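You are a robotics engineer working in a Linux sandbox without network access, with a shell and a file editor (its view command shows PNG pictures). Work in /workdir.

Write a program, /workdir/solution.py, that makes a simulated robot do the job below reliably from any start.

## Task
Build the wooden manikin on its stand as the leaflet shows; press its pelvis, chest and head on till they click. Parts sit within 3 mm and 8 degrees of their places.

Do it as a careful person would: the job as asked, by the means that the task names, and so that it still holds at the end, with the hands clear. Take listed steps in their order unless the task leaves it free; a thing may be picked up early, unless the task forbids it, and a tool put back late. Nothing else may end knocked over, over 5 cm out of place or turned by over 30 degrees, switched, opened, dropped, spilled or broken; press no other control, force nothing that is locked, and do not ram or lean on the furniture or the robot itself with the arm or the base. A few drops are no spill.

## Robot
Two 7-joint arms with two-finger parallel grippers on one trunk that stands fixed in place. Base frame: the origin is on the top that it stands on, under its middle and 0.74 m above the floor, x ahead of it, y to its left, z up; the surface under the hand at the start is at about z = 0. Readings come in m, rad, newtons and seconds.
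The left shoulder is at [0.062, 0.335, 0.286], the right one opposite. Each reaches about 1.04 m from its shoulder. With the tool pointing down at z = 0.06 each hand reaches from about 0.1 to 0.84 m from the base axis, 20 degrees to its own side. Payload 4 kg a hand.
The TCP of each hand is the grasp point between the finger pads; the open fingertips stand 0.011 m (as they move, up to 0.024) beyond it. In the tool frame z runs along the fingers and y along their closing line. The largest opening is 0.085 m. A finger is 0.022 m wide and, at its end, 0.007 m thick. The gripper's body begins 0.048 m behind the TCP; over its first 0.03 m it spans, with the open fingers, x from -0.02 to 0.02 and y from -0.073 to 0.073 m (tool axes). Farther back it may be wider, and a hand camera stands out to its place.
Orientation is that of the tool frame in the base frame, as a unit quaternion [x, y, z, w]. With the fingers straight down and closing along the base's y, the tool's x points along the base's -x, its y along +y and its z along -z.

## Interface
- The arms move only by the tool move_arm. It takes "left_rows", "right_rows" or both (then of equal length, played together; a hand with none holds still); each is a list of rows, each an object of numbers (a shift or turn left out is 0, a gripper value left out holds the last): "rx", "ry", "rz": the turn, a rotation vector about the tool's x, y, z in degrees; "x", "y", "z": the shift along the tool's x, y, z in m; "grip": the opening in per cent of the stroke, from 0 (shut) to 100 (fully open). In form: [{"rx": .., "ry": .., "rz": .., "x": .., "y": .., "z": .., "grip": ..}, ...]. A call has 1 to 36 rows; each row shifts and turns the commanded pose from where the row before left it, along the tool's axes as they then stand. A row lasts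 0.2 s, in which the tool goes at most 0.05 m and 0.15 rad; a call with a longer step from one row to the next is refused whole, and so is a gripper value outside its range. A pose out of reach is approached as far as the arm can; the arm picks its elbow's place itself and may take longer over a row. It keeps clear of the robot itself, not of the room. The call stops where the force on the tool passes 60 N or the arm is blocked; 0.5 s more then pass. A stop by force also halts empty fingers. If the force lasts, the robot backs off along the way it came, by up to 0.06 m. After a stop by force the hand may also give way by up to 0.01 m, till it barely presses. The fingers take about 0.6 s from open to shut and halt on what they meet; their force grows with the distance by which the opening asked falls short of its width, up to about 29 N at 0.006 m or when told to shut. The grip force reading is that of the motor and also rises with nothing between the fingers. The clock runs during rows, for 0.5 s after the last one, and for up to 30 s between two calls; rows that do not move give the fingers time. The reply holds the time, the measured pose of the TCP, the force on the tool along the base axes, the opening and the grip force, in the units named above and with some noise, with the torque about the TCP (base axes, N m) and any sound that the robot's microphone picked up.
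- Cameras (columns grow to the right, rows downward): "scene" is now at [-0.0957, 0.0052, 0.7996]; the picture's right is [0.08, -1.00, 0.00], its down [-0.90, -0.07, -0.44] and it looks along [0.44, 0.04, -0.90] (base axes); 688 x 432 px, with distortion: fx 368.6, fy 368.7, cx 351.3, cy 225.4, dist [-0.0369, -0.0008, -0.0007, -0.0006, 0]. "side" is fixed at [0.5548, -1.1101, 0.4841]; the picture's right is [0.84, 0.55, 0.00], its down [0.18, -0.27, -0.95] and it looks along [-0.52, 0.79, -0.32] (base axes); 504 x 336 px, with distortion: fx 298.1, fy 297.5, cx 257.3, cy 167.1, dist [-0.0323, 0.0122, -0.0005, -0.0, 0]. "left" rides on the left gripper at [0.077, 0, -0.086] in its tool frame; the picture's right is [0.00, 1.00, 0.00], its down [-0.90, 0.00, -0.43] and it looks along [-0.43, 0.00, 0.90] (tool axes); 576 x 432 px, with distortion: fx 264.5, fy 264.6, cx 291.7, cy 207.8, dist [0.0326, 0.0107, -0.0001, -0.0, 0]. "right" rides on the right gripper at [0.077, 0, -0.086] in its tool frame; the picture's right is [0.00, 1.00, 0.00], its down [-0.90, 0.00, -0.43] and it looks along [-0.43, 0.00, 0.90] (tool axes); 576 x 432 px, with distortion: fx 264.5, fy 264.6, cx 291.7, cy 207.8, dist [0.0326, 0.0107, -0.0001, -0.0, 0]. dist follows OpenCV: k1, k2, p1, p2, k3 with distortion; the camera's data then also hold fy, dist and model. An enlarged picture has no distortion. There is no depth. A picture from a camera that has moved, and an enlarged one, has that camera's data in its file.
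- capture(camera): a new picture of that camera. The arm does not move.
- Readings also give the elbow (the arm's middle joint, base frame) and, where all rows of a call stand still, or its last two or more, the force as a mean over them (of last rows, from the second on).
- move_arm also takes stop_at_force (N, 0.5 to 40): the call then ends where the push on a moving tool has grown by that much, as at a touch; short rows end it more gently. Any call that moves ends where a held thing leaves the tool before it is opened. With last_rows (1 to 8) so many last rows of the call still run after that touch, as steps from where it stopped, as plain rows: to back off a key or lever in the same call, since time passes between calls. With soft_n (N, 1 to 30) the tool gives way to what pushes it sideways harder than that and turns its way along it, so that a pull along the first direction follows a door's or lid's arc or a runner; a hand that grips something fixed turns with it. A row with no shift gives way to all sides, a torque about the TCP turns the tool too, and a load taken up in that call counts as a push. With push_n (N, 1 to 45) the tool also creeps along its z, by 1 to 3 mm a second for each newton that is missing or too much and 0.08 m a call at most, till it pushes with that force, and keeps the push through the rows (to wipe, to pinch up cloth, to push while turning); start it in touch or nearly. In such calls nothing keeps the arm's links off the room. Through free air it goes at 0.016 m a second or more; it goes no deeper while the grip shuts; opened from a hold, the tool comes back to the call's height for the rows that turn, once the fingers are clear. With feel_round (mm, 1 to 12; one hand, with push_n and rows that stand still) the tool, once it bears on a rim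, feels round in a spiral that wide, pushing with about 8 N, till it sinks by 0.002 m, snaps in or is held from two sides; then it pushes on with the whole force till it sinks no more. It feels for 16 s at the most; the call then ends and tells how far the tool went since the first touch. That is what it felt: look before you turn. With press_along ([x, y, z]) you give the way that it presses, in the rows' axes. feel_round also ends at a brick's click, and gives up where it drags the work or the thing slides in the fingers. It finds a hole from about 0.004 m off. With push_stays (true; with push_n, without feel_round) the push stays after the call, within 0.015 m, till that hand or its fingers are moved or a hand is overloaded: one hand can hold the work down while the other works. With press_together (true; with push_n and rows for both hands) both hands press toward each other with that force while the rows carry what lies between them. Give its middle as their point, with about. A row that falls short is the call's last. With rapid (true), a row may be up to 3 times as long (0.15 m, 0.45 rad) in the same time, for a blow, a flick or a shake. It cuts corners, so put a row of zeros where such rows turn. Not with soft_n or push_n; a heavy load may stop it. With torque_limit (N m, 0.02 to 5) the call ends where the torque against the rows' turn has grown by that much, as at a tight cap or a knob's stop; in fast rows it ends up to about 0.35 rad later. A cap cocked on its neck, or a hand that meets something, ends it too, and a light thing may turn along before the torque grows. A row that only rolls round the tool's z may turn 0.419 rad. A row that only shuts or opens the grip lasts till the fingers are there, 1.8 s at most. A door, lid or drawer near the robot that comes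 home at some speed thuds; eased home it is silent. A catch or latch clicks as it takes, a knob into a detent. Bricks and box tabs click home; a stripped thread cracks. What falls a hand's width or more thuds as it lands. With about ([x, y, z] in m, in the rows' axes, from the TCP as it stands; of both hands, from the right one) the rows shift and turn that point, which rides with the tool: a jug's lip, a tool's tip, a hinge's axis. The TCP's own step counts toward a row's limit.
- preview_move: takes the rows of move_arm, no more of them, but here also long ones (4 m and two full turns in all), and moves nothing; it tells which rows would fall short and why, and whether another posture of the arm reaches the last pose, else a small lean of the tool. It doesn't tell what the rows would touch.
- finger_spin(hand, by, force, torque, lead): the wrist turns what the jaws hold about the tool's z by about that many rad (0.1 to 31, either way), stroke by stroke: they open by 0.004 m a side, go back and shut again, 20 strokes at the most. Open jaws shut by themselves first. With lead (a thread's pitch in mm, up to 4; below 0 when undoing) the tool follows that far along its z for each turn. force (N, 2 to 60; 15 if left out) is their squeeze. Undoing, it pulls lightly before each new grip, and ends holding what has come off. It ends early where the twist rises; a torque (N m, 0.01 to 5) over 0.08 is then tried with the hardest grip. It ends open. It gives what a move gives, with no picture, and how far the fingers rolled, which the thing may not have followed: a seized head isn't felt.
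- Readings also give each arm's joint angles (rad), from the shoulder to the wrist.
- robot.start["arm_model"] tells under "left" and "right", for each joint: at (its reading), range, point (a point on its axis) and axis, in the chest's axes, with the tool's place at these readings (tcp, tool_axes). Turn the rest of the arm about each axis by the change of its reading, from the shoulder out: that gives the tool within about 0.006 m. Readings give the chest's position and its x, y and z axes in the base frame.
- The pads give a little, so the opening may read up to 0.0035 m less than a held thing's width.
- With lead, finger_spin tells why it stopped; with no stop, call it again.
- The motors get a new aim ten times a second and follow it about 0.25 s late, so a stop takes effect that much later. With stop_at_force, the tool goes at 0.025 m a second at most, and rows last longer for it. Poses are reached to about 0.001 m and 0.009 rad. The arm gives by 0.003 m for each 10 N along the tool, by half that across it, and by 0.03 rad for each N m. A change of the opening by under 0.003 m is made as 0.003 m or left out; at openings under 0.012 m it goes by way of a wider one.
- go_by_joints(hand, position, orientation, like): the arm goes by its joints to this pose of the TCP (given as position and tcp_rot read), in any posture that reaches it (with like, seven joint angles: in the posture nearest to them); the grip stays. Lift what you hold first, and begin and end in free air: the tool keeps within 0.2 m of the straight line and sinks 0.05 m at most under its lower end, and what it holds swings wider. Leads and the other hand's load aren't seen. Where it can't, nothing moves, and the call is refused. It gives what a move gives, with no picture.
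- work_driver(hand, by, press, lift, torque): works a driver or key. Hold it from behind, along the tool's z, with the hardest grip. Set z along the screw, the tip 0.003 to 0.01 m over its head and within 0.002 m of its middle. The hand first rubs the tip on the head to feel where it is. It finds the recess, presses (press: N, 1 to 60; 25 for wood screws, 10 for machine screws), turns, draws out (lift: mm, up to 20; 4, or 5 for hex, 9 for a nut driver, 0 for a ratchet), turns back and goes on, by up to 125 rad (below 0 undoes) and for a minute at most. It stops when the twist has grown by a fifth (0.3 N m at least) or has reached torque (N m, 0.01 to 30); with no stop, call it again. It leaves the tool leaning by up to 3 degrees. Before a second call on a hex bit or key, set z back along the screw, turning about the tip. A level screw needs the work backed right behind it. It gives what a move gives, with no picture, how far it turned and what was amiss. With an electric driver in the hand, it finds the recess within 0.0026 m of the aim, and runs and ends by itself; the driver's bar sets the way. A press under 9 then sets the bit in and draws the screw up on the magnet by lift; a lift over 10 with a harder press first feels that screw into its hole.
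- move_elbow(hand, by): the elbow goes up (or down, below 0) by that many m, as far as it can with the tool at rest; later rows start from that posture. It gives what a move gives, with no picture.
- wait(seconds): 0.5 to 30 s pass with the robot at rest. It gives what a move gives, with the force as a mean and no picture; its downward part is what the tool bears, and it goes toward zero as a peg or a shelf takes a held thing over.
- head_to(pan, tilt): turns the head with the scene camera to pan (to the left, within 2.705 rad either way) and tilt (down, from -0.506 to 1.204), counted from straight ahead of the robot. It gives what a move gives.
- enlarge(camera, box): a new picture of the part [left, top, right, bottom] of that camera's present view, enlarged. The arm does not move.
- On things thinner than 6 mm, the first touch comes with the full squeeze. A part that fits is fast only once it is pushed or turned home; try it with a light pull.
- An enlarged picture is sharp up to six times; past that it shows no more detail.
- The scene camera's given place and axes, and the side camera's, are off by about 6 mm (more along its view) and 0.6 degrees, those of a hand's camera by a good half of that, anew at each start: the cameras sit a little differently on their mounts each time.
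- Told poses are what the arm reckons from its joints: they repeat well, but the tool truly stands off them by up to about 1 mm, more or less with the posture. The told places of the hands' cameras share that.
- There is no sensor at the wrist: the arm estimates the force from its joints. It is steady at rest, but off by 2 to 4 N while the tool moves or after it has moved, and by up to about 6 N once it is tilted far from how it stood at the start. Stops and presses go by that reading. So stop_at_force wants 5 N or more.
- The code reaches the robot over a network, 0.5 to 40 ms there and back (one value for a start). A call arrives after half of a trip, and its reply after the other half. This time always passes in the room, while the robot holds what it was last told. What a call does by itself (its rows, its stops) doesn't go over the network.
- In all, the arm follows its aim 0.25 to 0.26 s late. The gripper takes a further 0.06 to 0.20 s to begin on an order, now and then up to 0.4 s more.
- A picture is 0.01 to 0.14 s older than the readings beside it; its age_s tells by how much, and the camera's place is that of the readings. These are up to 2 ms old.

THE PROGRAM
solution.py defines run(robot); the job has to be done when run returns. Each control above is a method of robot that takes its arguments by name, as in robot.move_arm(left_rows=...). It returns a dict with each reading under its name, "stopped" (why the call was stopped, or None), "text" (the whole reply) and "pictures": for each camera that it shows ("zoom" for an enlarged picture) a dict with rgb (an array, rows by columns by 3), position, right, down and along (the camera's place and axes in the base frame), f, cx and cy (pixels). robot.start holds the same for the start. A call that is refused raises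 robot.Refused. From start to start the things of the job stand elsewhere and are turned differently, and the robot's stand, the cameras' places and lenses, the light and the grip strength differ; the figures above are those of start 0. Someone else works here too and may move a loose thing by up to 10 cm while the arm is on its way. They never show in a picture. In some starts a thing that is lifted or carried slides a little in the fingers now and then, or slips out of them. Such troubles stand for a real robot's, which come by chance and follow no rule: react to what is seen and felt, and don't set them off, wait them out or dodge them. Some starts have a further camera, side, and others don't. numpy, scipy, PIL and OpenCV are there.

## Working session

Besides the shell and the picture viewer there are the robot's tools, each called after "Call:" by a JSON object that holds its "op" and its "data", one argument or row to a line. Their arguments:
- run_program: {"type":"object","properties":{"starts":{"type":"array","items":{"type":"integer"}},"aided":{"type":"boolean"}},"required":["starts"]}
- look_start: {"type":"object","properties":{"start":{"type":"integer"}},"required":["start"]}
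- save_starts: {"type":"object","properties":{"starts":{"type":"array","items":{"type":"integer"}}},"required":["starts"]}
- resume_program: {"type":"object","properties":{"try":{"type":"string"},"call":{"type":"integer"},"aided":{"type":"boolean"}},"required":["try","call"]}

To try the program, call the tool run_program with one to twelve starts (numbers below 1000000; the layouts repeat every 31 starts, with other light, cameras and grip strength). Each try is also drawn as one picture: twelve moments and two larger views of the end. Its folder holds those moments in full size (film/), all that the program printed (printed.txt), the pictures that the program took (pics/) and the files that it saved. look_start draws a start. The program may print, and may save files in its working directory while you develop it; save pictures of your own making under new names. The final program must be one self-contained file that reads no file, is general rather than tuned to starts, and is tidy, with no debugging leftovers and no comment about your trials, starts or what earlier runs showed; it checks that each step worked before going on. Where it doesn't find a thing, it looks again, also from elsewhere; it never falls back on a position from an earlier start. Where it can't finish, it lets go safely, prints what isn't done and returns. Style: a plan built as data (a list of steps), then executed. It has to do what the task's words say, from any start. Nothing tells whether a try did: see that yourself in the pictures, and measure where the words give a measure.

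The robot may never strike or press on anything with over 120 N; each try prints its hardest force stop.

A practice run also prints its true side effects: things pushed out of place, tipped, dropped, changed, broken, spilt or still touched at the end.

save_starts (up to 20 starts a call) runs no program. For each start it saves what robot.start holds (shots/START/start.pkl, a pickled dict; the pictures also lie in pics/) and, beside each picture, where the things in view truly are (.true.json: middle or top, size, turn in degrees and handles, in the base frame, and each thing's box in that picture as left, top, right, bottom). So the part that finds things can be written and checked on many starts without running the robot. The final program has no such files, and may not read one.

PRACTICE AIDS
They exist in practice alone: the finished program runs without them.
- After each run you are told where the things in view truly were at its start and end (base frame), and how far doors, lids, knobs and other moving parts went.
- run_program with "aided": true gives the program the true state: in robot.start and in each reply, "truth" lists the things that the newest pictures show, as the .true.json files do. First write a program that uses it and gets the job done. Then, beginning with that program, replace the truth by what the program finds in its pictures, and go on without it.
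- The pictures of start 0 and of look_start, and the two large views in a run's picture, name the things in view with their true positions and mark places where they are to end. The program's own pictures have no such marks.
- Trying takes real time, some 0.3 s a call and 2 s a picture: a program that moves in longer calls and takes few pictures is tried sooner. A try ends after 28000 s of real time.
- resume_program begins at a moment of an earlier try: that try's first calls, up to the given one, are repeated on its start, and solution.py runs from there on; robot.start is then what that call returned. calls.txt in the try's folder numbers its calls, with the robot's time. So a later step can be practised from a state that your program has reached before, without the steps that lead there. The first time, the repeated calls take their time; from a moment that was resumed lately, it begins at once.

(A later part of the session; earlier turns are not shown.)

```bash
cd /workdir; cat dev/h_job.py
```

```text
from g_plan import *


# ---------------------------------------------------------------- the plan

@dataclass(eq=False)
class Put:
    """Puts a part on the peg or pegs of the parts under it. Figures are in mm, in the stand's axes."""
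    kind: Kind
    side: float
    height: float
    peg: float                  # how far the peg stands up into the part
    on: tuple = ()              # the steps whose parts bear it; the stand, if none
    turned: bool = False
    drop: float = 0.6           # how far over its seat it is let go

    @property
    def seat(self):
        return frame(rot(EZ, np.pi * self.turned), np.array([self.side, 0, self.height]) * MM)

    def do(self, builder):
        return builder.put(self)

    def __str__(self):
        return f"put on the {('', 'left ', 'right ')[int(np.sign(self.side))]}{self.kind.name}"


@dataclass(eq=False)
class Press:
    """Presses a part home till it clicks."""
    put: Put

    def do(self, builder):
        return builder.press(self.put)

    def __str__(self):
        return f"press the {self.put.kind.name} till it clicks"


@dataclass(eq=False)
class Chore:
    """A step that handles no part."""
    words: str
    do: callable

    def __str__(self):
        return self.words


def make_plan():
    feet = [Put(FOOT, side * 17, 0, 6.5) for side in (1, -1)]
    shins = [Put(SHIN, foot.side, 22, 10, (foot,)) for foot in feet]
    thighs = [Put(THIGH, shin.side, 83, 10, (shin,)) for shin in shins]
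    pelvis = Put(PELVIS, 0, 146, 16, tuple(thighs))
    waist = Put(WAIST, 0, 179, 30, (pelvis,))
    chest = Put(CHEST, 0, 197, 12, (pelvis,))
    head = Put(HEAD, 0, 257, 11, (chest,))
    upper_arms = [Put(UPPER_ARM, side * 38, 235, 8.5, (chest,), side < 0) for side in (1, -1)]
    forearms = [Put(FOREARM, np.sign(upper.side) * 93, 236.1, 10, (upper,), drop=2.0) for upper in upper_arms]
    return [Chore("find the stand", Builder.get_ready), Chore("find the parts", Builder.survey),
            *feet, *shins, *thighs, pelvis, Press(pelvis), waist, chest, Press(chest), head, Press(head), *upper_arms, *forearms,
            Chore("look the figure over", Builder.inspect), Chore("take the hands away", Builder.leave)]


# ---------------------------------------------------------------- taking and setting down

def yaw_of(pose):
    return np.arctan2(pose[1, 0] - pose[0, 1], pose[0, 0] + pose[1, 1])


def nearest_twin(pose, kind, like):
    """Of the poses in which a part looks the same, the one that is turned most like another."""
    twins = pose @ symmetries(kind)
    return twins[np.einsum("nij,ij->n", twins[:, :3, :3], like[:3, :3]).argmax()]


def surroundings(body, margin=0.006):
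    return body.middle + (body.skin[::20] - body.middle) * (1 + margin / body.kind.radius)


class Handler:
    """Takes loose parts and sets them down."""

    def __init__(self, room):
        self.room = room
        self.lay = None             # the downward direction, in its own axes, of the part last taken

    def others(self, *bodies):
        return [body for body in self.room.loose + self.room.built if body not in bodies]

    def check_unmoved(self, arm, part):
        """Makes sure that the parts round this one still lie where they were seen."""
        near = [body for body in self.room.loose if norm(body.middle - part.middle) < 0.17]
        view = self.room.look(arm, np.concatenate([surroundings(body) for body in near]))
        for body in near if view else []:
            points = apply(body.pose, body.kind.core)
            points = points[view.shows(points) & ~hidden(view.pose[:3, 3], points, view.screens, 0.004)]
            if len(points) > 0.5 * len(body.kind.core) and sample(view.wood, view.project(points)[None]).mean() < 0.5:
                raise Trouble(f"the {body.kind.name} is no longer where it was")

    def pick(self, grasp):
        room, arm, part = self.room, grasp.arm, grasp.part
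        room.park(room.other(arm))
        arm.grip(grasp.gap)
        above, stage, tool = way_in(part.pose @ inverse(grasp.grip), hand_balls(grasp.gap), 0.045)
        arm.travel(grasp.posture, room.airspace(arm), above)
        self.check_unmoved(arm, part)
        views = [room.look(arm, surroundings(part))]
        arm.enter(stage)
        views.append(room.look(arm, surroundings(part)))
        result = fit([view for view in views if view], [part], [slack_at_rest(part) * (0.7, 0.7, 0.2, 0.3, 0.3, 0.4)], self.others(part))
        if result.support() < 0.5 or result.hits[-1, 0] < 0.4 * result.counts[-1, 0]:
            raise Trouble(f"the {part.kind.name} does not lie as it seemed to")
        seen = result.bodies[0]
        tool = shift(seen.middle - part.middle) @ tool
        part.pose = seen.pose
        arm.slide(tool @ shift(-0.02 * EZ))
        arm.glide(tool, stop_at_force=8)
        if norm(arm.pose[:3, 3] - tool[:3, 3]) > 0.002:
            raise Trouble(f"the fingers met something beside the {part.kind.name}")
        arm.grip(0)
        if abs(arm.gap - grasp.width + 0.001) > 0.004:
            arm.grip(grasp.gap)
            raise Trouble(f"the fingers did not close on the {part.kind.name}")
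        grip = inverse(arm.pose) @ part.pose
        grip[1, 3] += place(grasp.grip, part.kind.middle)[1] - place(grip, part.kind.middle)[1]
        arm.load = Body(part.kind, grip)
        room.loose.remove(part)
        self.lay = -part.pose[2, :3]
        arm.trail = [aloft(arm.aim, arm.tool_balls())]
        arm.slide(raised(arm.aim, 0.012), step=0.004)
        arm.withdraw()
        self.check_load(arm)

    def check_load(self, arm):
        """Looks how the part sits in the fingers now."""
        if not arm.holding:
            raise Trouble(f"the {arm.load.kind.name} has left the fingers")
        load = arm.load
        view = self.room.look(arm, surroundings(arm.carried, 0.012)).within(arm.pose)
        pinch = shift((0, 0, finger_reach(arm.gap) - 0.008))
        sag = -arm.pose[2, :3] * (1, 0, 1)
        slips = [(0, 0)] + [(turn, drop) for turn in (0, 15, -15, 30, -30, 50, -50, 75, -75) for drop in (0, 0.004, 0.009)][1:]
        best, most = None, 0
        for i, (turn, drop) in enumerate(slips):
            guess = Body(load.kind, shift(drop * sag) @ pinch @ frame(rot(EY, turn * DEG)) @ inverse(pinch) @ load.pose)
            result = fit([view], [guess], [spread((1.5, 1, 1.5), (3, 8, 3))], reach=0.003, rounds=6)
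            if result.hits.sum() * result.support() > 1.1 * most:
                best, most = result, result.hits.sum() * result.support()
            if best and best.support() > (0.9 if i < 2 else 0.6):
                break
        if best and best.support() > 0.45 and best.hits.sum() > 20:
            arm.load = best.bodies[0]

    def delivery(self, arm, target):
        """How the held part gets to the target, if need be with thinner margins than were planned; or None."""
        found = (Planner(self.room, arm, arm.carried, target, ease=ease).deliver(arm.load.pose, arm.gap + 0.001) for ease in (0, 1))
        return next(filter(None, found), None)

    def bring(self, arm, target):
        """Carries the part till it hovers over the target, and gives the delivery."""
        for _ in range(5):
            load, delivery = arm.load, self.delivery(arm, target)
            if delivery is None:
                break
            arm.travel(delivery.posture, self.room.airspace(arm), delivery.way[0])
            arm.enter(delivery.way[1])
            self.check_load(arm)
            if norm(apply(arm.load.pose, load.kind.core) - apply(load.pose, load.kind.core)).max() < 0.003:
                arm.enter(delivery.way[2])
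                return delivery
            arm.withdraw()
        raise Trouble(f"the {arm.load.kind.name} cannot be brought to its place as it is held")

    def let_go(self, arm, gap):
        """Opens the fingers, and lays the hand's way out."""
        arm.grip(gap)
        arm.load = None
        arm.trail = way_in(arm.aim, hand_balls(gap), 0.05)[:2]

    def set_down(self, arm, target):
        room = self.room
        delivery = self.bring(arm, target)
        lowest = delivery.pose @ inverse(arm.load.pose)
        arm.glide(raised(lowest, max(-0.0003, 0.0005 - room.ground().gap_at(lowest, hand_balls(delivery.gap)))), step=0.002, stop_at_force=5)
        if not arm.holding:
            raise Trouble(f"the {arm.load.kind.name} has left the fingers")
        part = arm.carried
        room.loose.append(part)
        self.let_go(arm, delivery.gap)
        arm.withdraw(1)
        views = [room.look(arm, surroundings(part, 0.012))]
        arm.withdraw()
        views.append(room.look(arm, surroundings(part, 0.012)))
        result = fit([view for view in views if view], [part], [slack_at_rest(part) * (1, 1, 0.3, 0.5, 0.5, 1)], self.others(part))
        if result.support() < 0.7:
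            raise Trouble(f"the {part.kind.name} did not stay as it was set down")
        part.pose = result.bodies[0].pose

    def put_aside(self, arm):
        """Sets the held part down on any free spot."""
        self.check_load(arm)
        part = arm.carried
        for downs, lift, limit in (([self.lay], 0, 3), (part.kind.rests, 0, 5), ([self.lay], 0.003, 9), (part.kind.rests, 0.008, 20)):
            for _, rest in zip(range(100), resting_places(self.room, part, downs)):
                rest = Target(raised(rest.pose, lift), rest.rise, symmetries(part.kind))
                delivery = self.delivery(arm, rest)
                if delivery is not None and delivery.cost < limit:
                    return self.set_down(arm, rest)
        raise Trouble(f"there is no place to set the {arm.load.kind.name} down")

    def free_hands(self):
        """Takes the hands back into the free air, and empties them."""
        for arm in self.room.arms:
            if not arm.holding:
                arm.load = None
            if arm.trail:
                self.room.make_way(arm)
                arm.withdraw()
        for arm in self.room.arms:
            if arm.holding:
                self.room.park(self.room.other(arm))
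                self.put_aside(arm)


# ---------------------------------------------------------------- building

HOVER = 0.007       # over the peg while the part is measured
NEAR = 0.002        # over the peg while it is brought in line
ENTRY = 0.0035      # how far the peg is in when that is first checked
PATIENCE = 6        # troubles that one step may have


class Builder(Handler):
    """Carries out the plan's steps."""

    def __init__(self, room, plan):
        super().__init__(room)
        self.plan, self.done = plan, set()
        self.placed = {}            # for each step the part that it has put on
        self.clicks = {}            # for each step that was begun how many clicks were heard before it

    def pending(self):
        return [step for step in self.plan if step not in self.done]

    def get_ready(self):
        room = self.room
        room.raise_hands()
        room.find_stand()
        for arm in sorted(room.arms, key=lambda arm: -norm(arm.chain.shoulder - room.stand.middle)):
            room.calibrate(arm)

    def survey(self):
        self.room.survey([step.kind for step in self.plan if isinstance(step, Put) and step not in self.placed])

    def bearers(self, step):
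        return [self.placed[below] for below in step.on] or [self.room.stand]

    def place_of(self, step, bearers):
        """Where the step's part belongs, by where the things that bear it are."""
        seats = [below.seat for below in step.on] or [np.eye(4)]
        tips = [place(body.pose @ inverse(seat) @ step.seat, step.peg * MM * EZ) for body, seat in zip(bearers, seats)]
        yaw = yaw_of(self.room.stand.pose @ step.seat)
        if bearers[0].kind in (STAND, PELVIS, CHEST):
            bearer_yaw = yaw_of(bearers[0].pose @ inverse(seats[0]) @ step.seat)
            yaw = bearer_yaw + np.clip(wrap(yaw - bearer_yaw), -DEG, DEG)
        lean = turn_onto(EZ, bearers[0].pose[:3, 2]) if bearers[0].kind is UPPER_ARM else np.eye(3)
        return frame(lean @ rot(EZ, yaw), np.mean(tips, 0)) @ shift(-step.peg * MM * EZ)

    def target_of(self, step):
        return Target(self.place_of(step, self.bearers(step)), step.peg * MM + HOVER, symmetries(step.kind))

    def choose(self, step, target):
        """A grasp that brings a part of the step's kind to its place, or at least to where that gets easier."""
        parts = [body for body in self.room.loose if body.kind is step.kind]
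        if not parts:
            raise Trouble(f"no {step.kind.name} is to be seen")
        best = best_grasp(self.room, parts, target)
        for part in parts:
            if best is None or best.cost > 7:
                best = best_detour(self.room, part, target, 16 if best is None else best.cost - 2) or best
        if best is None:
            neighbours = sorted(self.room.loose, key=lambda body: min(norm(body.middle - part.middle) for part in parts))
            for neighbour in neighbours[:len(parts) + 2]:
                best = best or best_detour(self.room, neighbour, limit=20)
        if best is None:
            raise Trouble(f"no hand can take the {step.kind.name}")
        return best

    def joint_points(self, step, part):
        """Points of a part and of what bears it, as far as they lie round the joint."""
        points = np.concatenate([surroundings(body) for body in [part] + self.bearers(step)])
        return points[norm(points - part.pose[:3, 3]) < 0.06]

    def measure(self, step, part, bearers, views, slack):
        """Fits a part and what bears it to the same pictures."""
        spreads = [slack] + [spread(1, 0.2 if body.kind is STAND else (0.7, 0.7, 1.5)) for body in bearers]
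        return fit([view for view in views if view], [part] + bearers, spreads, self.others(part, *self.bearers(step)), 0.003)

    def sight(self, arm, step):
        """Measures the hovering part against its peg, from as many sides as it takes."""
        room, part, watcher = self.room, arm.carried, self.room.other(arm)
        points = self.joint_points(step, part)
        seated = raised(arm.aim, -step.peg * MM - HOVER)
        keep_off = np.concatenate([np.c_[apply(pose, HAND_BULK[:, :3]), HAND_BULK[:, 3]] for pose in (seated, seated @ shift(-0.05 * EZ))])
        peg = place(room.stand.pose, (np.array([step.on[0].side if len(step.on) > 1 else step.side, 0, step.height + step.peg])) * MM)
        views, best = [], None
        for tries in range(3):
            view = room.watch(watcher, points, views, keep_off)
            if view is not None:
                views.append(view)
                result = self.measure(step, part, self.bearers(step), views + [room.look(arm, points)], spread((1.5, 1.5, 2.5), 4))
                best = result if min(result.support(0), result.support(1)) > 0.35 else None
                if best and best.doubt(peg) < 0.0001 + step.kind.play / 5:
                    break
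        if best is None:
            raise Trouble(f"the {step.kind.name} and its peg cannot be seen well enough")
        return best

    def settle(self, arm, goal, play):
        """Brings the held part's mouth over the goal more finely than the arm's least step, by trying till it lands well."""
        start, origin = arm.exact_pose(), arm.pose
        aim, mouth, detour = goal @ inverse(arm.load.pose), arm.load.pose[:3, 3], []
        for tries in range(25):
            arm.slide(*detour, aim)
            now = arm.exact_pose()
            now = frame(now[:3, :3] @ start[:3, :3].T @ origin[:3, :3], origin[:3, 3] + now[:3, 3] - start[:3, 3])
            miss = (goal[:3, 3] - place(now, mouth)) * (1, 1, 0)
            off = np.abs(miss) > play * (0.4 + 0.02 * tries)
            if not off.any():
                break
            aim = shift(0.4 * miss * off) @ aim
            detour = [shift(off * self.room.rng.uniform(0.0012, 0.003, 3) * self.room.rng.choice((-1, 1), 3)) @ aim]
        return now

    def height_left(self, arm, step, bearers):
        """How far the held part still stands over its seat."""
        if not arm.holding:
            raise Trouble(f"the {step.kind.name} has left the fingers")
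        points = self.joint_points(step, arm.carried)
        part, *bearers = self.measure(step, arm.carried, bearers, [self.room.look(each, points) for each in self.room.arms],
                                      spread((0.5, 0.5, 2), 2)).bodies
        return part.pose[2, 3] - self.place_of(step, bearers)[2, 3]

    def thread(self, arm, step, feeling):
        """Lowers the hovering part over its peg; gives its place and its bearers, or None if it did not go on."""
        part, *bearers = self.sight(arm, step).bodies
        arm.load = Body(step.kind, inverse(arm.pose) @ part.pose)
        home = self.place_of(step, bearers)
        home = frame(rot(EZ, yaw_of(part.pose)), home[:3, 3]) if step.kind.turns == 0 else nearest_twin(home, step.kind, part.pose)
        now = self.settle(arm, home @ shift((step.peg * MM + NEAR) * EZ), step.kind.play)
        left = place(now, arm.load.pose[:3, 3])[2] - home[2, 3]
        arm.trail.append(raised(arm.aim, HOVER - NEAR))
        for height in (step.peg * MM - ENTRY, step.drop * MM):
            if left > height + 0.0005:
                arm.glide(shift((height - left) * home[:3, 2]) @ arm.aim, step=0.003, stop_at_force=6)
                left = self.height_left(arm, step, bearers)
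            if left > height + 0.0022 and feeling and arm.force[2] > 4:
                arm.push(8, feel_round=2, press_along=(-arm.pose[2, :3]).tolist())
                left = self.height_left(arm, step, bearers)
            if left > height + 0.0022:
                arm.withdraw(1)
                return None
        return Body(step.kind, home), bearers

    def seat(self, arm, step, target):
        room = self.room
        self.clicks[step] = room.link.clicks
        delivery = self.bring(arm, target)
        threaded = next(filter(None, (self.thread(arm, step, tries and step.kind is not FOREARM) for tries in range(4))), None)
        if threaded is None:
            raise Trouble(f"the {step.kind.name} does not go on its peg")
        part, bearers = threaded
        self.note(step, part)
        self.let_go(arm, delivery.gap)
        arm.withdraw(1)
        seen = self.measure(step, part, bearers, [room.look(each, self.joint_points(step, part)) for each in room.arms], spread((0.5, 0.5, 2), 2))
        if seen.support() < 0.4:
            raise Trouble(f"the {step.kind.name} did not stay on its peg")
        part.pose = nearest_twin(seen.bodies[0].pose, step.kind, room.stand.pose @ step.seat)
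        for body, fitted in zip(self.bearers(step), seen.bodies[1:]):
            if body.kind is not STAND:
                body.pose = fitted.pose
        room.make_way(arm)
        arm.withdraw()

    def note(self, step, part):
        """Takes note that the step's part is on."""
        part.pose = nearest_twin(part.pose, step.kind, self.room.stand.pose @ step.seat)
        self.placed[step] = part
        self.room.built.append(part)

    def put(self, step):
        while step not in self.placed:
            target = self.target_of(step)
            grasp = self.choose(step, target)
            self.pick(grasp)
            if grasp.target is target:
                self.seat(grasp.arm, step, target)
            else:
                self.set_down(grasp.arm, grasp.target)

    def press(self, step):
        """Pushes on the part's top with the shut fingertips, harder and harder, till the click is heard."""
        room, part = self.room, self.placed[step]
        top = place(part.pose, part.kind.corners[:, 2].max() * EZ)
        tools = frame(rot(EZ, np.arange(24) * 15 * DEG) @ rot(EY, np.pi), top + (finger_reach(0) + 0.03) * EZ)
        for arm in sorted(room.arms, key=lambda arm: arm.rough_postures(tools, READY)[1].min()):
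            room.park(room.other(arm))
            arm.grip(0)
            if arm.visit(tools, np.zeros(len(tools)), room.airspace(arm)):
                break
        else:
            raise Trouble(f"no hand gets over the {part.kind.name}")
        arm.enter(raised(arm.aim, -0.027))
        for force in (12, 20, 28, 36, 44):
            arm.push(force)
            if room.link.clicks > self.clicks[step]:
                break
        arm.withdraw()
        if room.link.clicks == self.clicks[step]:
            views = [room.watch(arm, self.joint_points(step, part), [])]
            seen, *bearers = self.measure(step, part, self.bearers(step), views, spread((0.5, 0.5, 2), 2)).bodies
            if seen.pose[2, 3] - self.place_of(step, bearers)[2, 3] > 0.0006:
                raise Trouble(f"the {part.kind.name} does not click")
        part.pose[2, 3] = self.place_of(step, self.bearers(step))[2, 3]

    def inspect(self):
        """Looks at the figure from two sides, and takes up again the steps whose parts are not in their places."""
        room, views = self.room, []
        due = [step for step in self.pending()[:1] if step in self.clicks and step not in self.placed]
        due = {step: Body(step.kind, self.target_of(step).pose) for step in due}
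        if not room.built and not due:
            return
        points = np.concatenate([surroundings(body) for body in room.built + list(due.values())])
        for arm in room.arms:
            room.park(room.other(arm))
            views += filter(None, [room.watch(arm, points, views)])
        if not views:
            raise Trouble("the figure cannot be seen")
        amiss = []
        for step, part in list(self.placed.items()):
            result = fit(views, [part], [spread(2, 3)], self.others(part), 0.003)
            if result.counts.sum() > 30 and result.support() < 0.35 or any(below in amiss for below in step.on):
                amiss.append(step)
                room.built.remove(self.placed.pop(step))
        self.done -= {step for step in self.plan if getattr(step, "put", step) in amiss}
        if amiss:
            raise Trouble("not in place: " + ", ".join(step.kind.name for step in amiss))
        for step, part in due.items():
            result = fit(views, [part], [spread(2, 3)], room.built, 0.003)
            if result.support() > 0.6 and result.hits.sum() > 30 and norm(result.bodies[0].middle - part.middle) < 0.004:
                self.note(step, result.bodies[0])

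    def leave(self):
        for arm in self.room.arms:
            self.room.park(arm)

    def recover(self):
        """After a trouble: frees the hands and looks at everything anew."""
        self.free_hands()
        self.inspect()
        if self.plan[0] in self.done:
            self.survey()

    def give_up(self):
        """Sets down what is held if that can be done, and says what is left."""
        for action in (self.free_hands, self.free_hands, self.leave):
            try:
                action()
            except Trouble as trouble:
                print(f"While letting go: {trouble}.")
        print("Not done: " + "; ".join(str(step) for step in self.pending()) + ".")

    def work(self):
        troubles, upset = Counter(), False
        while self.pending():
            step = self.pending()[0]
            try:
                if upset:
                    self.recover()
                    upset = False
                else:
                    step.do(self)
                    self.done.add(step)
            except Trouble as trouble:
                print(f"Trouble at '{step}': {trouble}.")
                troubles[step] += 1
                upset = True
                if troubles[step] > PATIENCE:
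                    return self.give_up()
        print("The manikin is built.")


def run(robot):
    Builder(Room(robot), make_plan()).work()
```

```bash
cd /workdir; cat dev/a_base.py dev/b_shapes.py
```

```text
"""Builds the wooden manikin on its stand, as the leaflet shows."""
from collections import Counter
from copy import copy
from dataclasses import dataclass, field
from functools import cache, cached_property

import cv2
import numpy as np
from scipy import ndimage
from scipy.optimize import least_squares
from scipy.sparse.csgraph import dijkstra
from scipy.spatial import ConvexHull, cKDTree
from scipy.spatial.distance import cdist
from scipy.spatial.transform import Rotation

MM = 0.001
DEG = np.pi / 180
EX, EY, EZ = np.eye(3)
HANDS = ("left", "right")


# ---------------------------------------------------------------- geometry

def unit(v):
    v = np.asarray(v, float)
    return v / np.maximum(np.linalg.norm(v, axis=-1, keepdims=True), 1e-12)


def norm(v):
    return np.linalg.norm(v, axis=-1)


def rot(axis, angle):
    """Rotation matrices about unit axes; both arguments may be batches."""
    axis, angle = np.asarray(axis, float), np.asarray(angle, float)[..., None, None]
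    cross = np.cross(np.eye(3), axis[..., None, :])
    return np.eye(3) + np.sin(angle) * cross + (1 - np.cos(angle)) * (cross @ cross)


def rot_from(vector):
    return rot(unit(vector), norm(vector))


def rot_vector(matrix):
    return Rotation.from_matrix(matrix).as_rotvec()


def frame(rotation=np.eye(3), position=(0, 0, 0)):
    """Homogeneous transforms; both arguments may be batches."""
    rotation, position = np.asarray(rotation, float), np.asarray(position, float)
    out = np.zeros(np.broadcast_shapes(rotation.shape[:-2], position.shape[:-1]) + (4, 4))
    out[..., :3, :3], out[..., :3, 3], out[..., 3, 3] = rotation, position, 1
    return out


def shift(vector):
    return frame(position=vector)


def raised(pose, height):
    return shift(np.multiply.outer(height, EZ)) @ pose


def inverse(pose):
    back = np.swapaxes(pose[..., :3, :3], -1, -2)
    return frame(back, -(back @ pose[..., :3, 3:])[..., 0])


def apply(pose, points):
    return np.asarray(points) @ np.swapaxes(pose[..., :3, :3], -1, -2) + pose[..., None, :3, 3]


def place(pose, point):
    return pose[..., :3, :3] @ np.asarray(point, float) + pose[..., :3, 3]


def nudged(pose, step):
    """The pose shifted by step[:3] and turned about its own origin by step[3:], in the outer axes."""
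    return frame(rot_from(step[3:]) @ pose[:3, :3], pose[:3, 3] + step[:3])


def offset(pose, start):
    """The step that nudges start into pose."""
    return np.r_[pose[:3, 3] - start[:3, 3], rot_vector(pose[:3, :3] @ start[:3, :3].T)]


def wrap(angle):
    return (angle + np.pi) % (2 * np.pi) - np.pi


def angle_between(a, b):
    return np.arccos(np.clip(np.sum(unit(a) * unit(b), axis=-1), -1, 1))


def line_of(start, end, step=0.01, turn=3 * DEG):
    """Poses along the straight line from start to end, without start."""
    way = offset(end, start)
    count = max(1, int(np.ceil(max(norm(way[:3]) / step, norm(way[3:]) / turn) - 1e-9)))
    return np.array([nudged(start, way * (i + 1) / count) for i in range(count)])
from a_base import *


# ---------------------------------------------------------------- shapes (given in mm)

def loft(rings, power=2.0, count=40):
    """Corners of a convex body through level rings (z, half width[, half depth[, middle's y]])."""
    angle = np.arange(count) * 2 * np.pi / count
    x, y = (np.sign(v) * np.abs(v) ** (2 / power) for v in (np.cos(angle), np.sin(angle)))
    filled = [tuple(ring) + (ring[1], 0)[len(ring) - 2:] for ring in rings]
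    return np.concatenate([np.c_[a * x, b * y + middle, np.full(count, z)] for z, a, b, middle in filled])


def ball(middle, radius, low, high):
    angles = np.linspace(*np.arcsin(np.clip((np.array([low, high]) - middle) / radius, -0.99, 0.99)), 9)
    return loft(np.c_[middle + radius * np.sin(angles), radius * np.cos(angles)], count=32)


def round_peg(low, high, chamfer=1.2):
    return loft([(low, 2.95), (high - chamfer, 2.95), (high, 2.95 - chamfer)], count=20)


def square_peg(low, high, half):
    return loft([(low, half), (high - 0.3, half), (high, half - 0.3)], power=16, count=16)


def along_x(rings):
    return loft(rings)[:, ::-1]


def surface(pieces, inset=0.0, spacing=0.002):
    """Points spread over the faces of convex pieces, or a little under them."""
    found = []
    for corners in pieces:
        faces = ConvexHull(corners).equations + (0, 0, 0, inset)
        spans = [np.arange(low - spacing / 2, high + spacing, spacing) for low, high in zip(corners.min(0), corners.max(0))]
        grid = np.stack(np.meshgrid(*spans), -1).reshape(-1, 3)
        height = grid @ faces[:, :3].T + faces[:, 3]
        nearest, height = height.argmax(1), height.max(1)
        points = (grid - height[:, None] * faces[nearest, :3])[np.abs(height) < 0.6 * spacing]
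        found.append(points[(points @ faces[:, :3].T + faces[:, 3]).max(1) < 0.1 * spacing])
    return np.concatenate(found)


def thinned(points, spacing):
    return points[np.unique(np.round(points / spacing), axis=0, return_index=True)[1]]


@dataclass
class Hold:
    """A way to pinch a part: the pads' middle lies between two points, and they close along an axis."""
    start: tuple
    end: tuple
    closing: tuple = None       # None: any way across the part's own z
    cost: float = 0.0


class Kind:
    """A sort of part. Its origin is the mouth of its socket, and its z points up once it is seated."""

    def __init__(self, name, pieces, holds, rests, turns=1, play=0.3):
        self.name, self.holds = name, holds
        self.turns = turns          # how many turns about its z look alike; 0 for all
        self.play = play * MM       # how far off its peg it may come down
        self.rests = [unit(down) for down in rests]
        self.pieces = [piece * MM for piece in pieces]
        self.corners = np.concatenate(self.pieces)
        self.middle = (self.corners.min(0) + self.corners.max(0)) / 2
        self.radius = norm(self.corners - self.middle).max()

    @cached_property
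    def skin(self):
        return surface(self.pieces)

    @cached_property
    def volume(self):
        return sum(ConvexHull(piece).volume for piece in self.pieces)

    @cached_property
    def balls(self):
        """Few small spheres that stand for the part while it is carried."""
        points = thinned(self.skin, 0.007)
        return np.c_[points, np.full(len(points), 0.0005)]

    @cached_property
    def core(self):
        """Few points just under the skin."""
        return thinned(surface(self.pieces, 0.0018), 0.006)


def lying(tilt, ways):
    """Downward directions, in a part's own axes, when its z is tilted by so many degrees."""
    return [rot(EZ, way * DEG) @ rot(EX, tilt * DEG) @ -EZ for way in ways]


UPRIGHT = [-EZ]
FOOT = Kind(
    "foot",
    [loft([(0, 8.5, 18.9, -9.6), (3, 8.85, 19.7, -9.5), (6.5, 8.6, 17.7, -8.3), (11, 7, 12.4, -5.4), (14, 4.6, 7.2, -1)], 2.5),
     ball(17.5, 7.4, 11.5, 22), round_peg(22, 32)],
    [Hold((0, -16, 5), (0, -6, 5), EX), Hold((0, 0, 27), (0, 0, 29))],
    UPRIGHT + lying(97, (90, -90)))
SHIN = Kind(
    "shin",
    [loft([(0, 6.6), (29.5, 9.5), (38.1, 10.15), (45.5, 9.6), (53.5, 8.1)]), ball(55.7, 8.85, 52, 61), round_peg(61, 71)],
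    [Hold((0, 0, 34), (0, 0, 43))], UPRIGHT + lying(87, (0,)) + lying(101, (0,)), turns=0, play=0.8)
THIGH = Kind(
    "thigh",
    [loft([(0, 8.2), (28, 11.05), (41.5, 11.8), (49.3, 11.05), (55.8, 9.15)]), ball(57.4, 9.35, 54, 63), round_peg(63, 71, 2)],
    [Hold((0, 0, 34), (0, 0, 43))], UPRIGHT + lying(87, (0,)) + lying(101, (0,)), turns=0, play=0.8)
PELVIS = Kind(
    "pelvis",
    [loft([(0, 25.95, 14.25), (4, 28.95, 15.95), (12, 28.95, 15.95), (23, 25.95, 14.3), (31, 21, 11.55), (33, 16.9, 9.45)], 2.6, 56),
     square_peg(33, 63, 3)],
    [Hold((0, 0, 8), (0, 0, 10), axis) for axis in (EX, EY)] + [Hold((0, 0, 42), (0, 0, 54), axis, 1.0) for axis in (EX, EY)],
    UPRIGHT + lying(99, (0,)) + lying(111, (0,)) + lying(100, (90,)), turns=2, play=0.5)
WAIST = Kind(
    "waist", [ball(9.1, 15.3, 0, 18.2)], [Hold((0, 0, 9), (0, 0, 9))],
    UPRIGHT + lying(33, (0,)) + lying(80, (0,)), turns=0, play=0.4)
CHEST = Kind(
    "chest",
    [loft([(0, 15.75, 9.6), (4, 19.8, 12.1), (20, 24.85, 15.1), (36, 27.9, 16.75), (46, 26.8, 16), (53, 19.85, 12.05)], 2.6, 56),
     ball(55.15, 7.8, 53, 60), round_peg(60, 71)]
    + [piece + (side * 38, 0, 0) for side in (1, -1)
       for piece in (ball(38, 8.9, 29, 38), square_peg(38, 46.5, 2.6), along_x([(-side * 14, 4.05), (-side * 4, 4.05)]) + 33 * EZ)],
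    [Hold((0, 0, 10), (0, 0, 20), EX), Hold((0, 0, 34), (0, 0, 42), EY), Hold((0, 0, 65), (0, 0, 67), None, 3.0)],
    UPRIGHT + lying(84, (0,)) + lying(100, (0,)), turns=2)
HEAD = Kind(
    "head", [loft([(0, 6.45), (4, 9.45), (12, 12.75), (24, 14.75), (33, 13.8), (40, 9.8), (43.5, 4), (44, 0.5)])],
    [Hold((0, 0, 23), (0, 0, 26))], UPRIGHT + lying(80, (0,)) + lying(97, (0,)), turns=0, play=0.8)
UPPER_ARM = Kind(
    "upper arm",
    [loft([(0, 8.9), (5, 8.8), (9.4, 7.8), (13.6, 3.9)]),
     along_x([(8, 5.45), (14, 7.4), (25.9, 8.1), (40.6, 7.2), (50.5, 5.65)]) @ rot(EY, 19.1 * DEG).T + 11.3 * EZ,
     ball(-4.3, 8.3, -12.6, 1.1) + 55 * EX, round_peg(1.1, 11) + 55 * EX],
    [Hold((19, 0, 4.7), (29, 0, 1.3), rot(rot(EY, 19.1 * DEG) @ EX, roll * DEG) @ EY, abs(roll) / 60) for roll in range(-75, 91, 15)]
    + [Hold((0, 0, 3), (0, 0, 5), rot(EZ, turn * DEG) @ EY, abs(turn) / 60) for turn in (-40, -20, 0, 20, 40)]
    + [Hold((55, 0, -4.3), (55, 0, -4.3), None, 3.0)] * 2,
    [rot(EX, roll * DEG) @ rot(EY, 12 * DEG * np.cos(roll * DEG)) @ -EZ for roll in range(0, 360, 45)])
FOREARM = Kind(
    "forearm",
    [loft([(0, 6.55), (11.8, 7.55), (22.4, 7.15), (40.3, 4.9)]), ball(44, 5.1, 40.3, 48),
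     loft([(47.1, 4.1, 1.95), (53.9, 7.1, 3.4), (62.8, 7.55, 3.6), (71.8, 6, 2.85), (76, 3, 1.4)])],
    [Hold((0, 0, 16), (0, 0, 24)), Hold((0, 0, 59), (0, 0, 65), EY, 0.5)],
    UPRIGHT + lying(90, (0, 45, 90, 135)), turns=2, play=0.8)
KINDS = (FOOT, SHIN, THIGH, PELVIS, WAIST, CHEST, HEAD, UPPER_ARM, FOREARM)

# The stand's origin is the foot of its rod; the toes point along its -y.
STAND_HEIGHT, STAND_RADIUS, BOARD_HEIGHT = 0.010, 0.055, 0.014
STAND = Kind("stand", [loft([(-10, 55), (0, 55)]), loft([(0, 2), (162, 2)], count=12)]
             + [square_peg(0, 6.5, 2.35) + side * 17 * EX for side in (1, -1)], [], [])
SOLE_MARKS = np.array([loft([(0.1, 10.65, 23.65, -11)], count=72) + side * 17 * EX for side in (1, -1)]) * MM


def finger_reach(gap):
    """How far the fingertips stand beyond the TCP."""
    return np.sqrt(0.0575 ** 2 - (gap / 2 - 0.0057) ** 2) - 0.033


def hand_balls(gap):
    """Spheres (x, y, z, radius) that cover the gripper and its camera, in the tool's axes."""
    return hand_balls_at(round(min(max(gap, 0), 0.085) / MM * 2) / 2)


@cache
def hand_balls_at(gap_mm):
    pad, tip = gap_mm / 2, finger_reach(gap_mm * MM) / MM
    swing = np.arcsin(37 / 57.5) - np.arcsin((pad - 5.7) / 57.5)
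    knuckle = (30.6 + 31.8 * np.cos(swing - 0.13), -84 + 31.8 * np.sin(swing - 0.13))
    finger = [(x, pad + 3.7, tip - back, 3.9) for x in (-7.3, -2.4, 2.4, 7.3) for back in (3.8, 8.5, 13.5, 19, 25, 31)]
    finger += [(x, pad + y, tip - 1.3, 1.3) for x in (-9.7, 9.7) for y in (1.3, 5.7)]
    finger += [(x, pad + y, tip - back, r) for x in (-6, 6) for y, back, r in ((7, 22, 6.5), (10, 32, 8.5), (15, 42, 10))]
    finger += [(x, y, z, 8.5) for x in (-11, 11) for y, z in np.linspace((pad + 7.2, tip - 44.5), (12.7, -77.5), 4)]
    finger += [(x, y, z, 10) for x in (-6, 6) for y, z in np.linspace((pad + 25, tip - 51), knuckle, 4)]
    body = [(0, 0, -70, 20), (0, 23, -84, 24), (0, -23, -84, 24), (0, 0, -118, 44), (80, 0, -96, 22), (55, 0, -112, 15)]
    body += [(0, 0, z, 48) for z in range(-150, -300, -35)]
    body += [(-39, y, z, 16) for y in (-9, 9) for z in (-90, -106)]
    body += [(x, y, -148, 21) for x in (42, 63) for y in (-28, 0, 28)]
    finger = np.array(finger)
    return np.concatenate([finger, finger * (1, -1, 1, 1), body]) * MM


def carried_balls(kind, grip):
    return np.c_[apply(grip, kind.balls[:, :3]), kind.balls[:, 3]]
```

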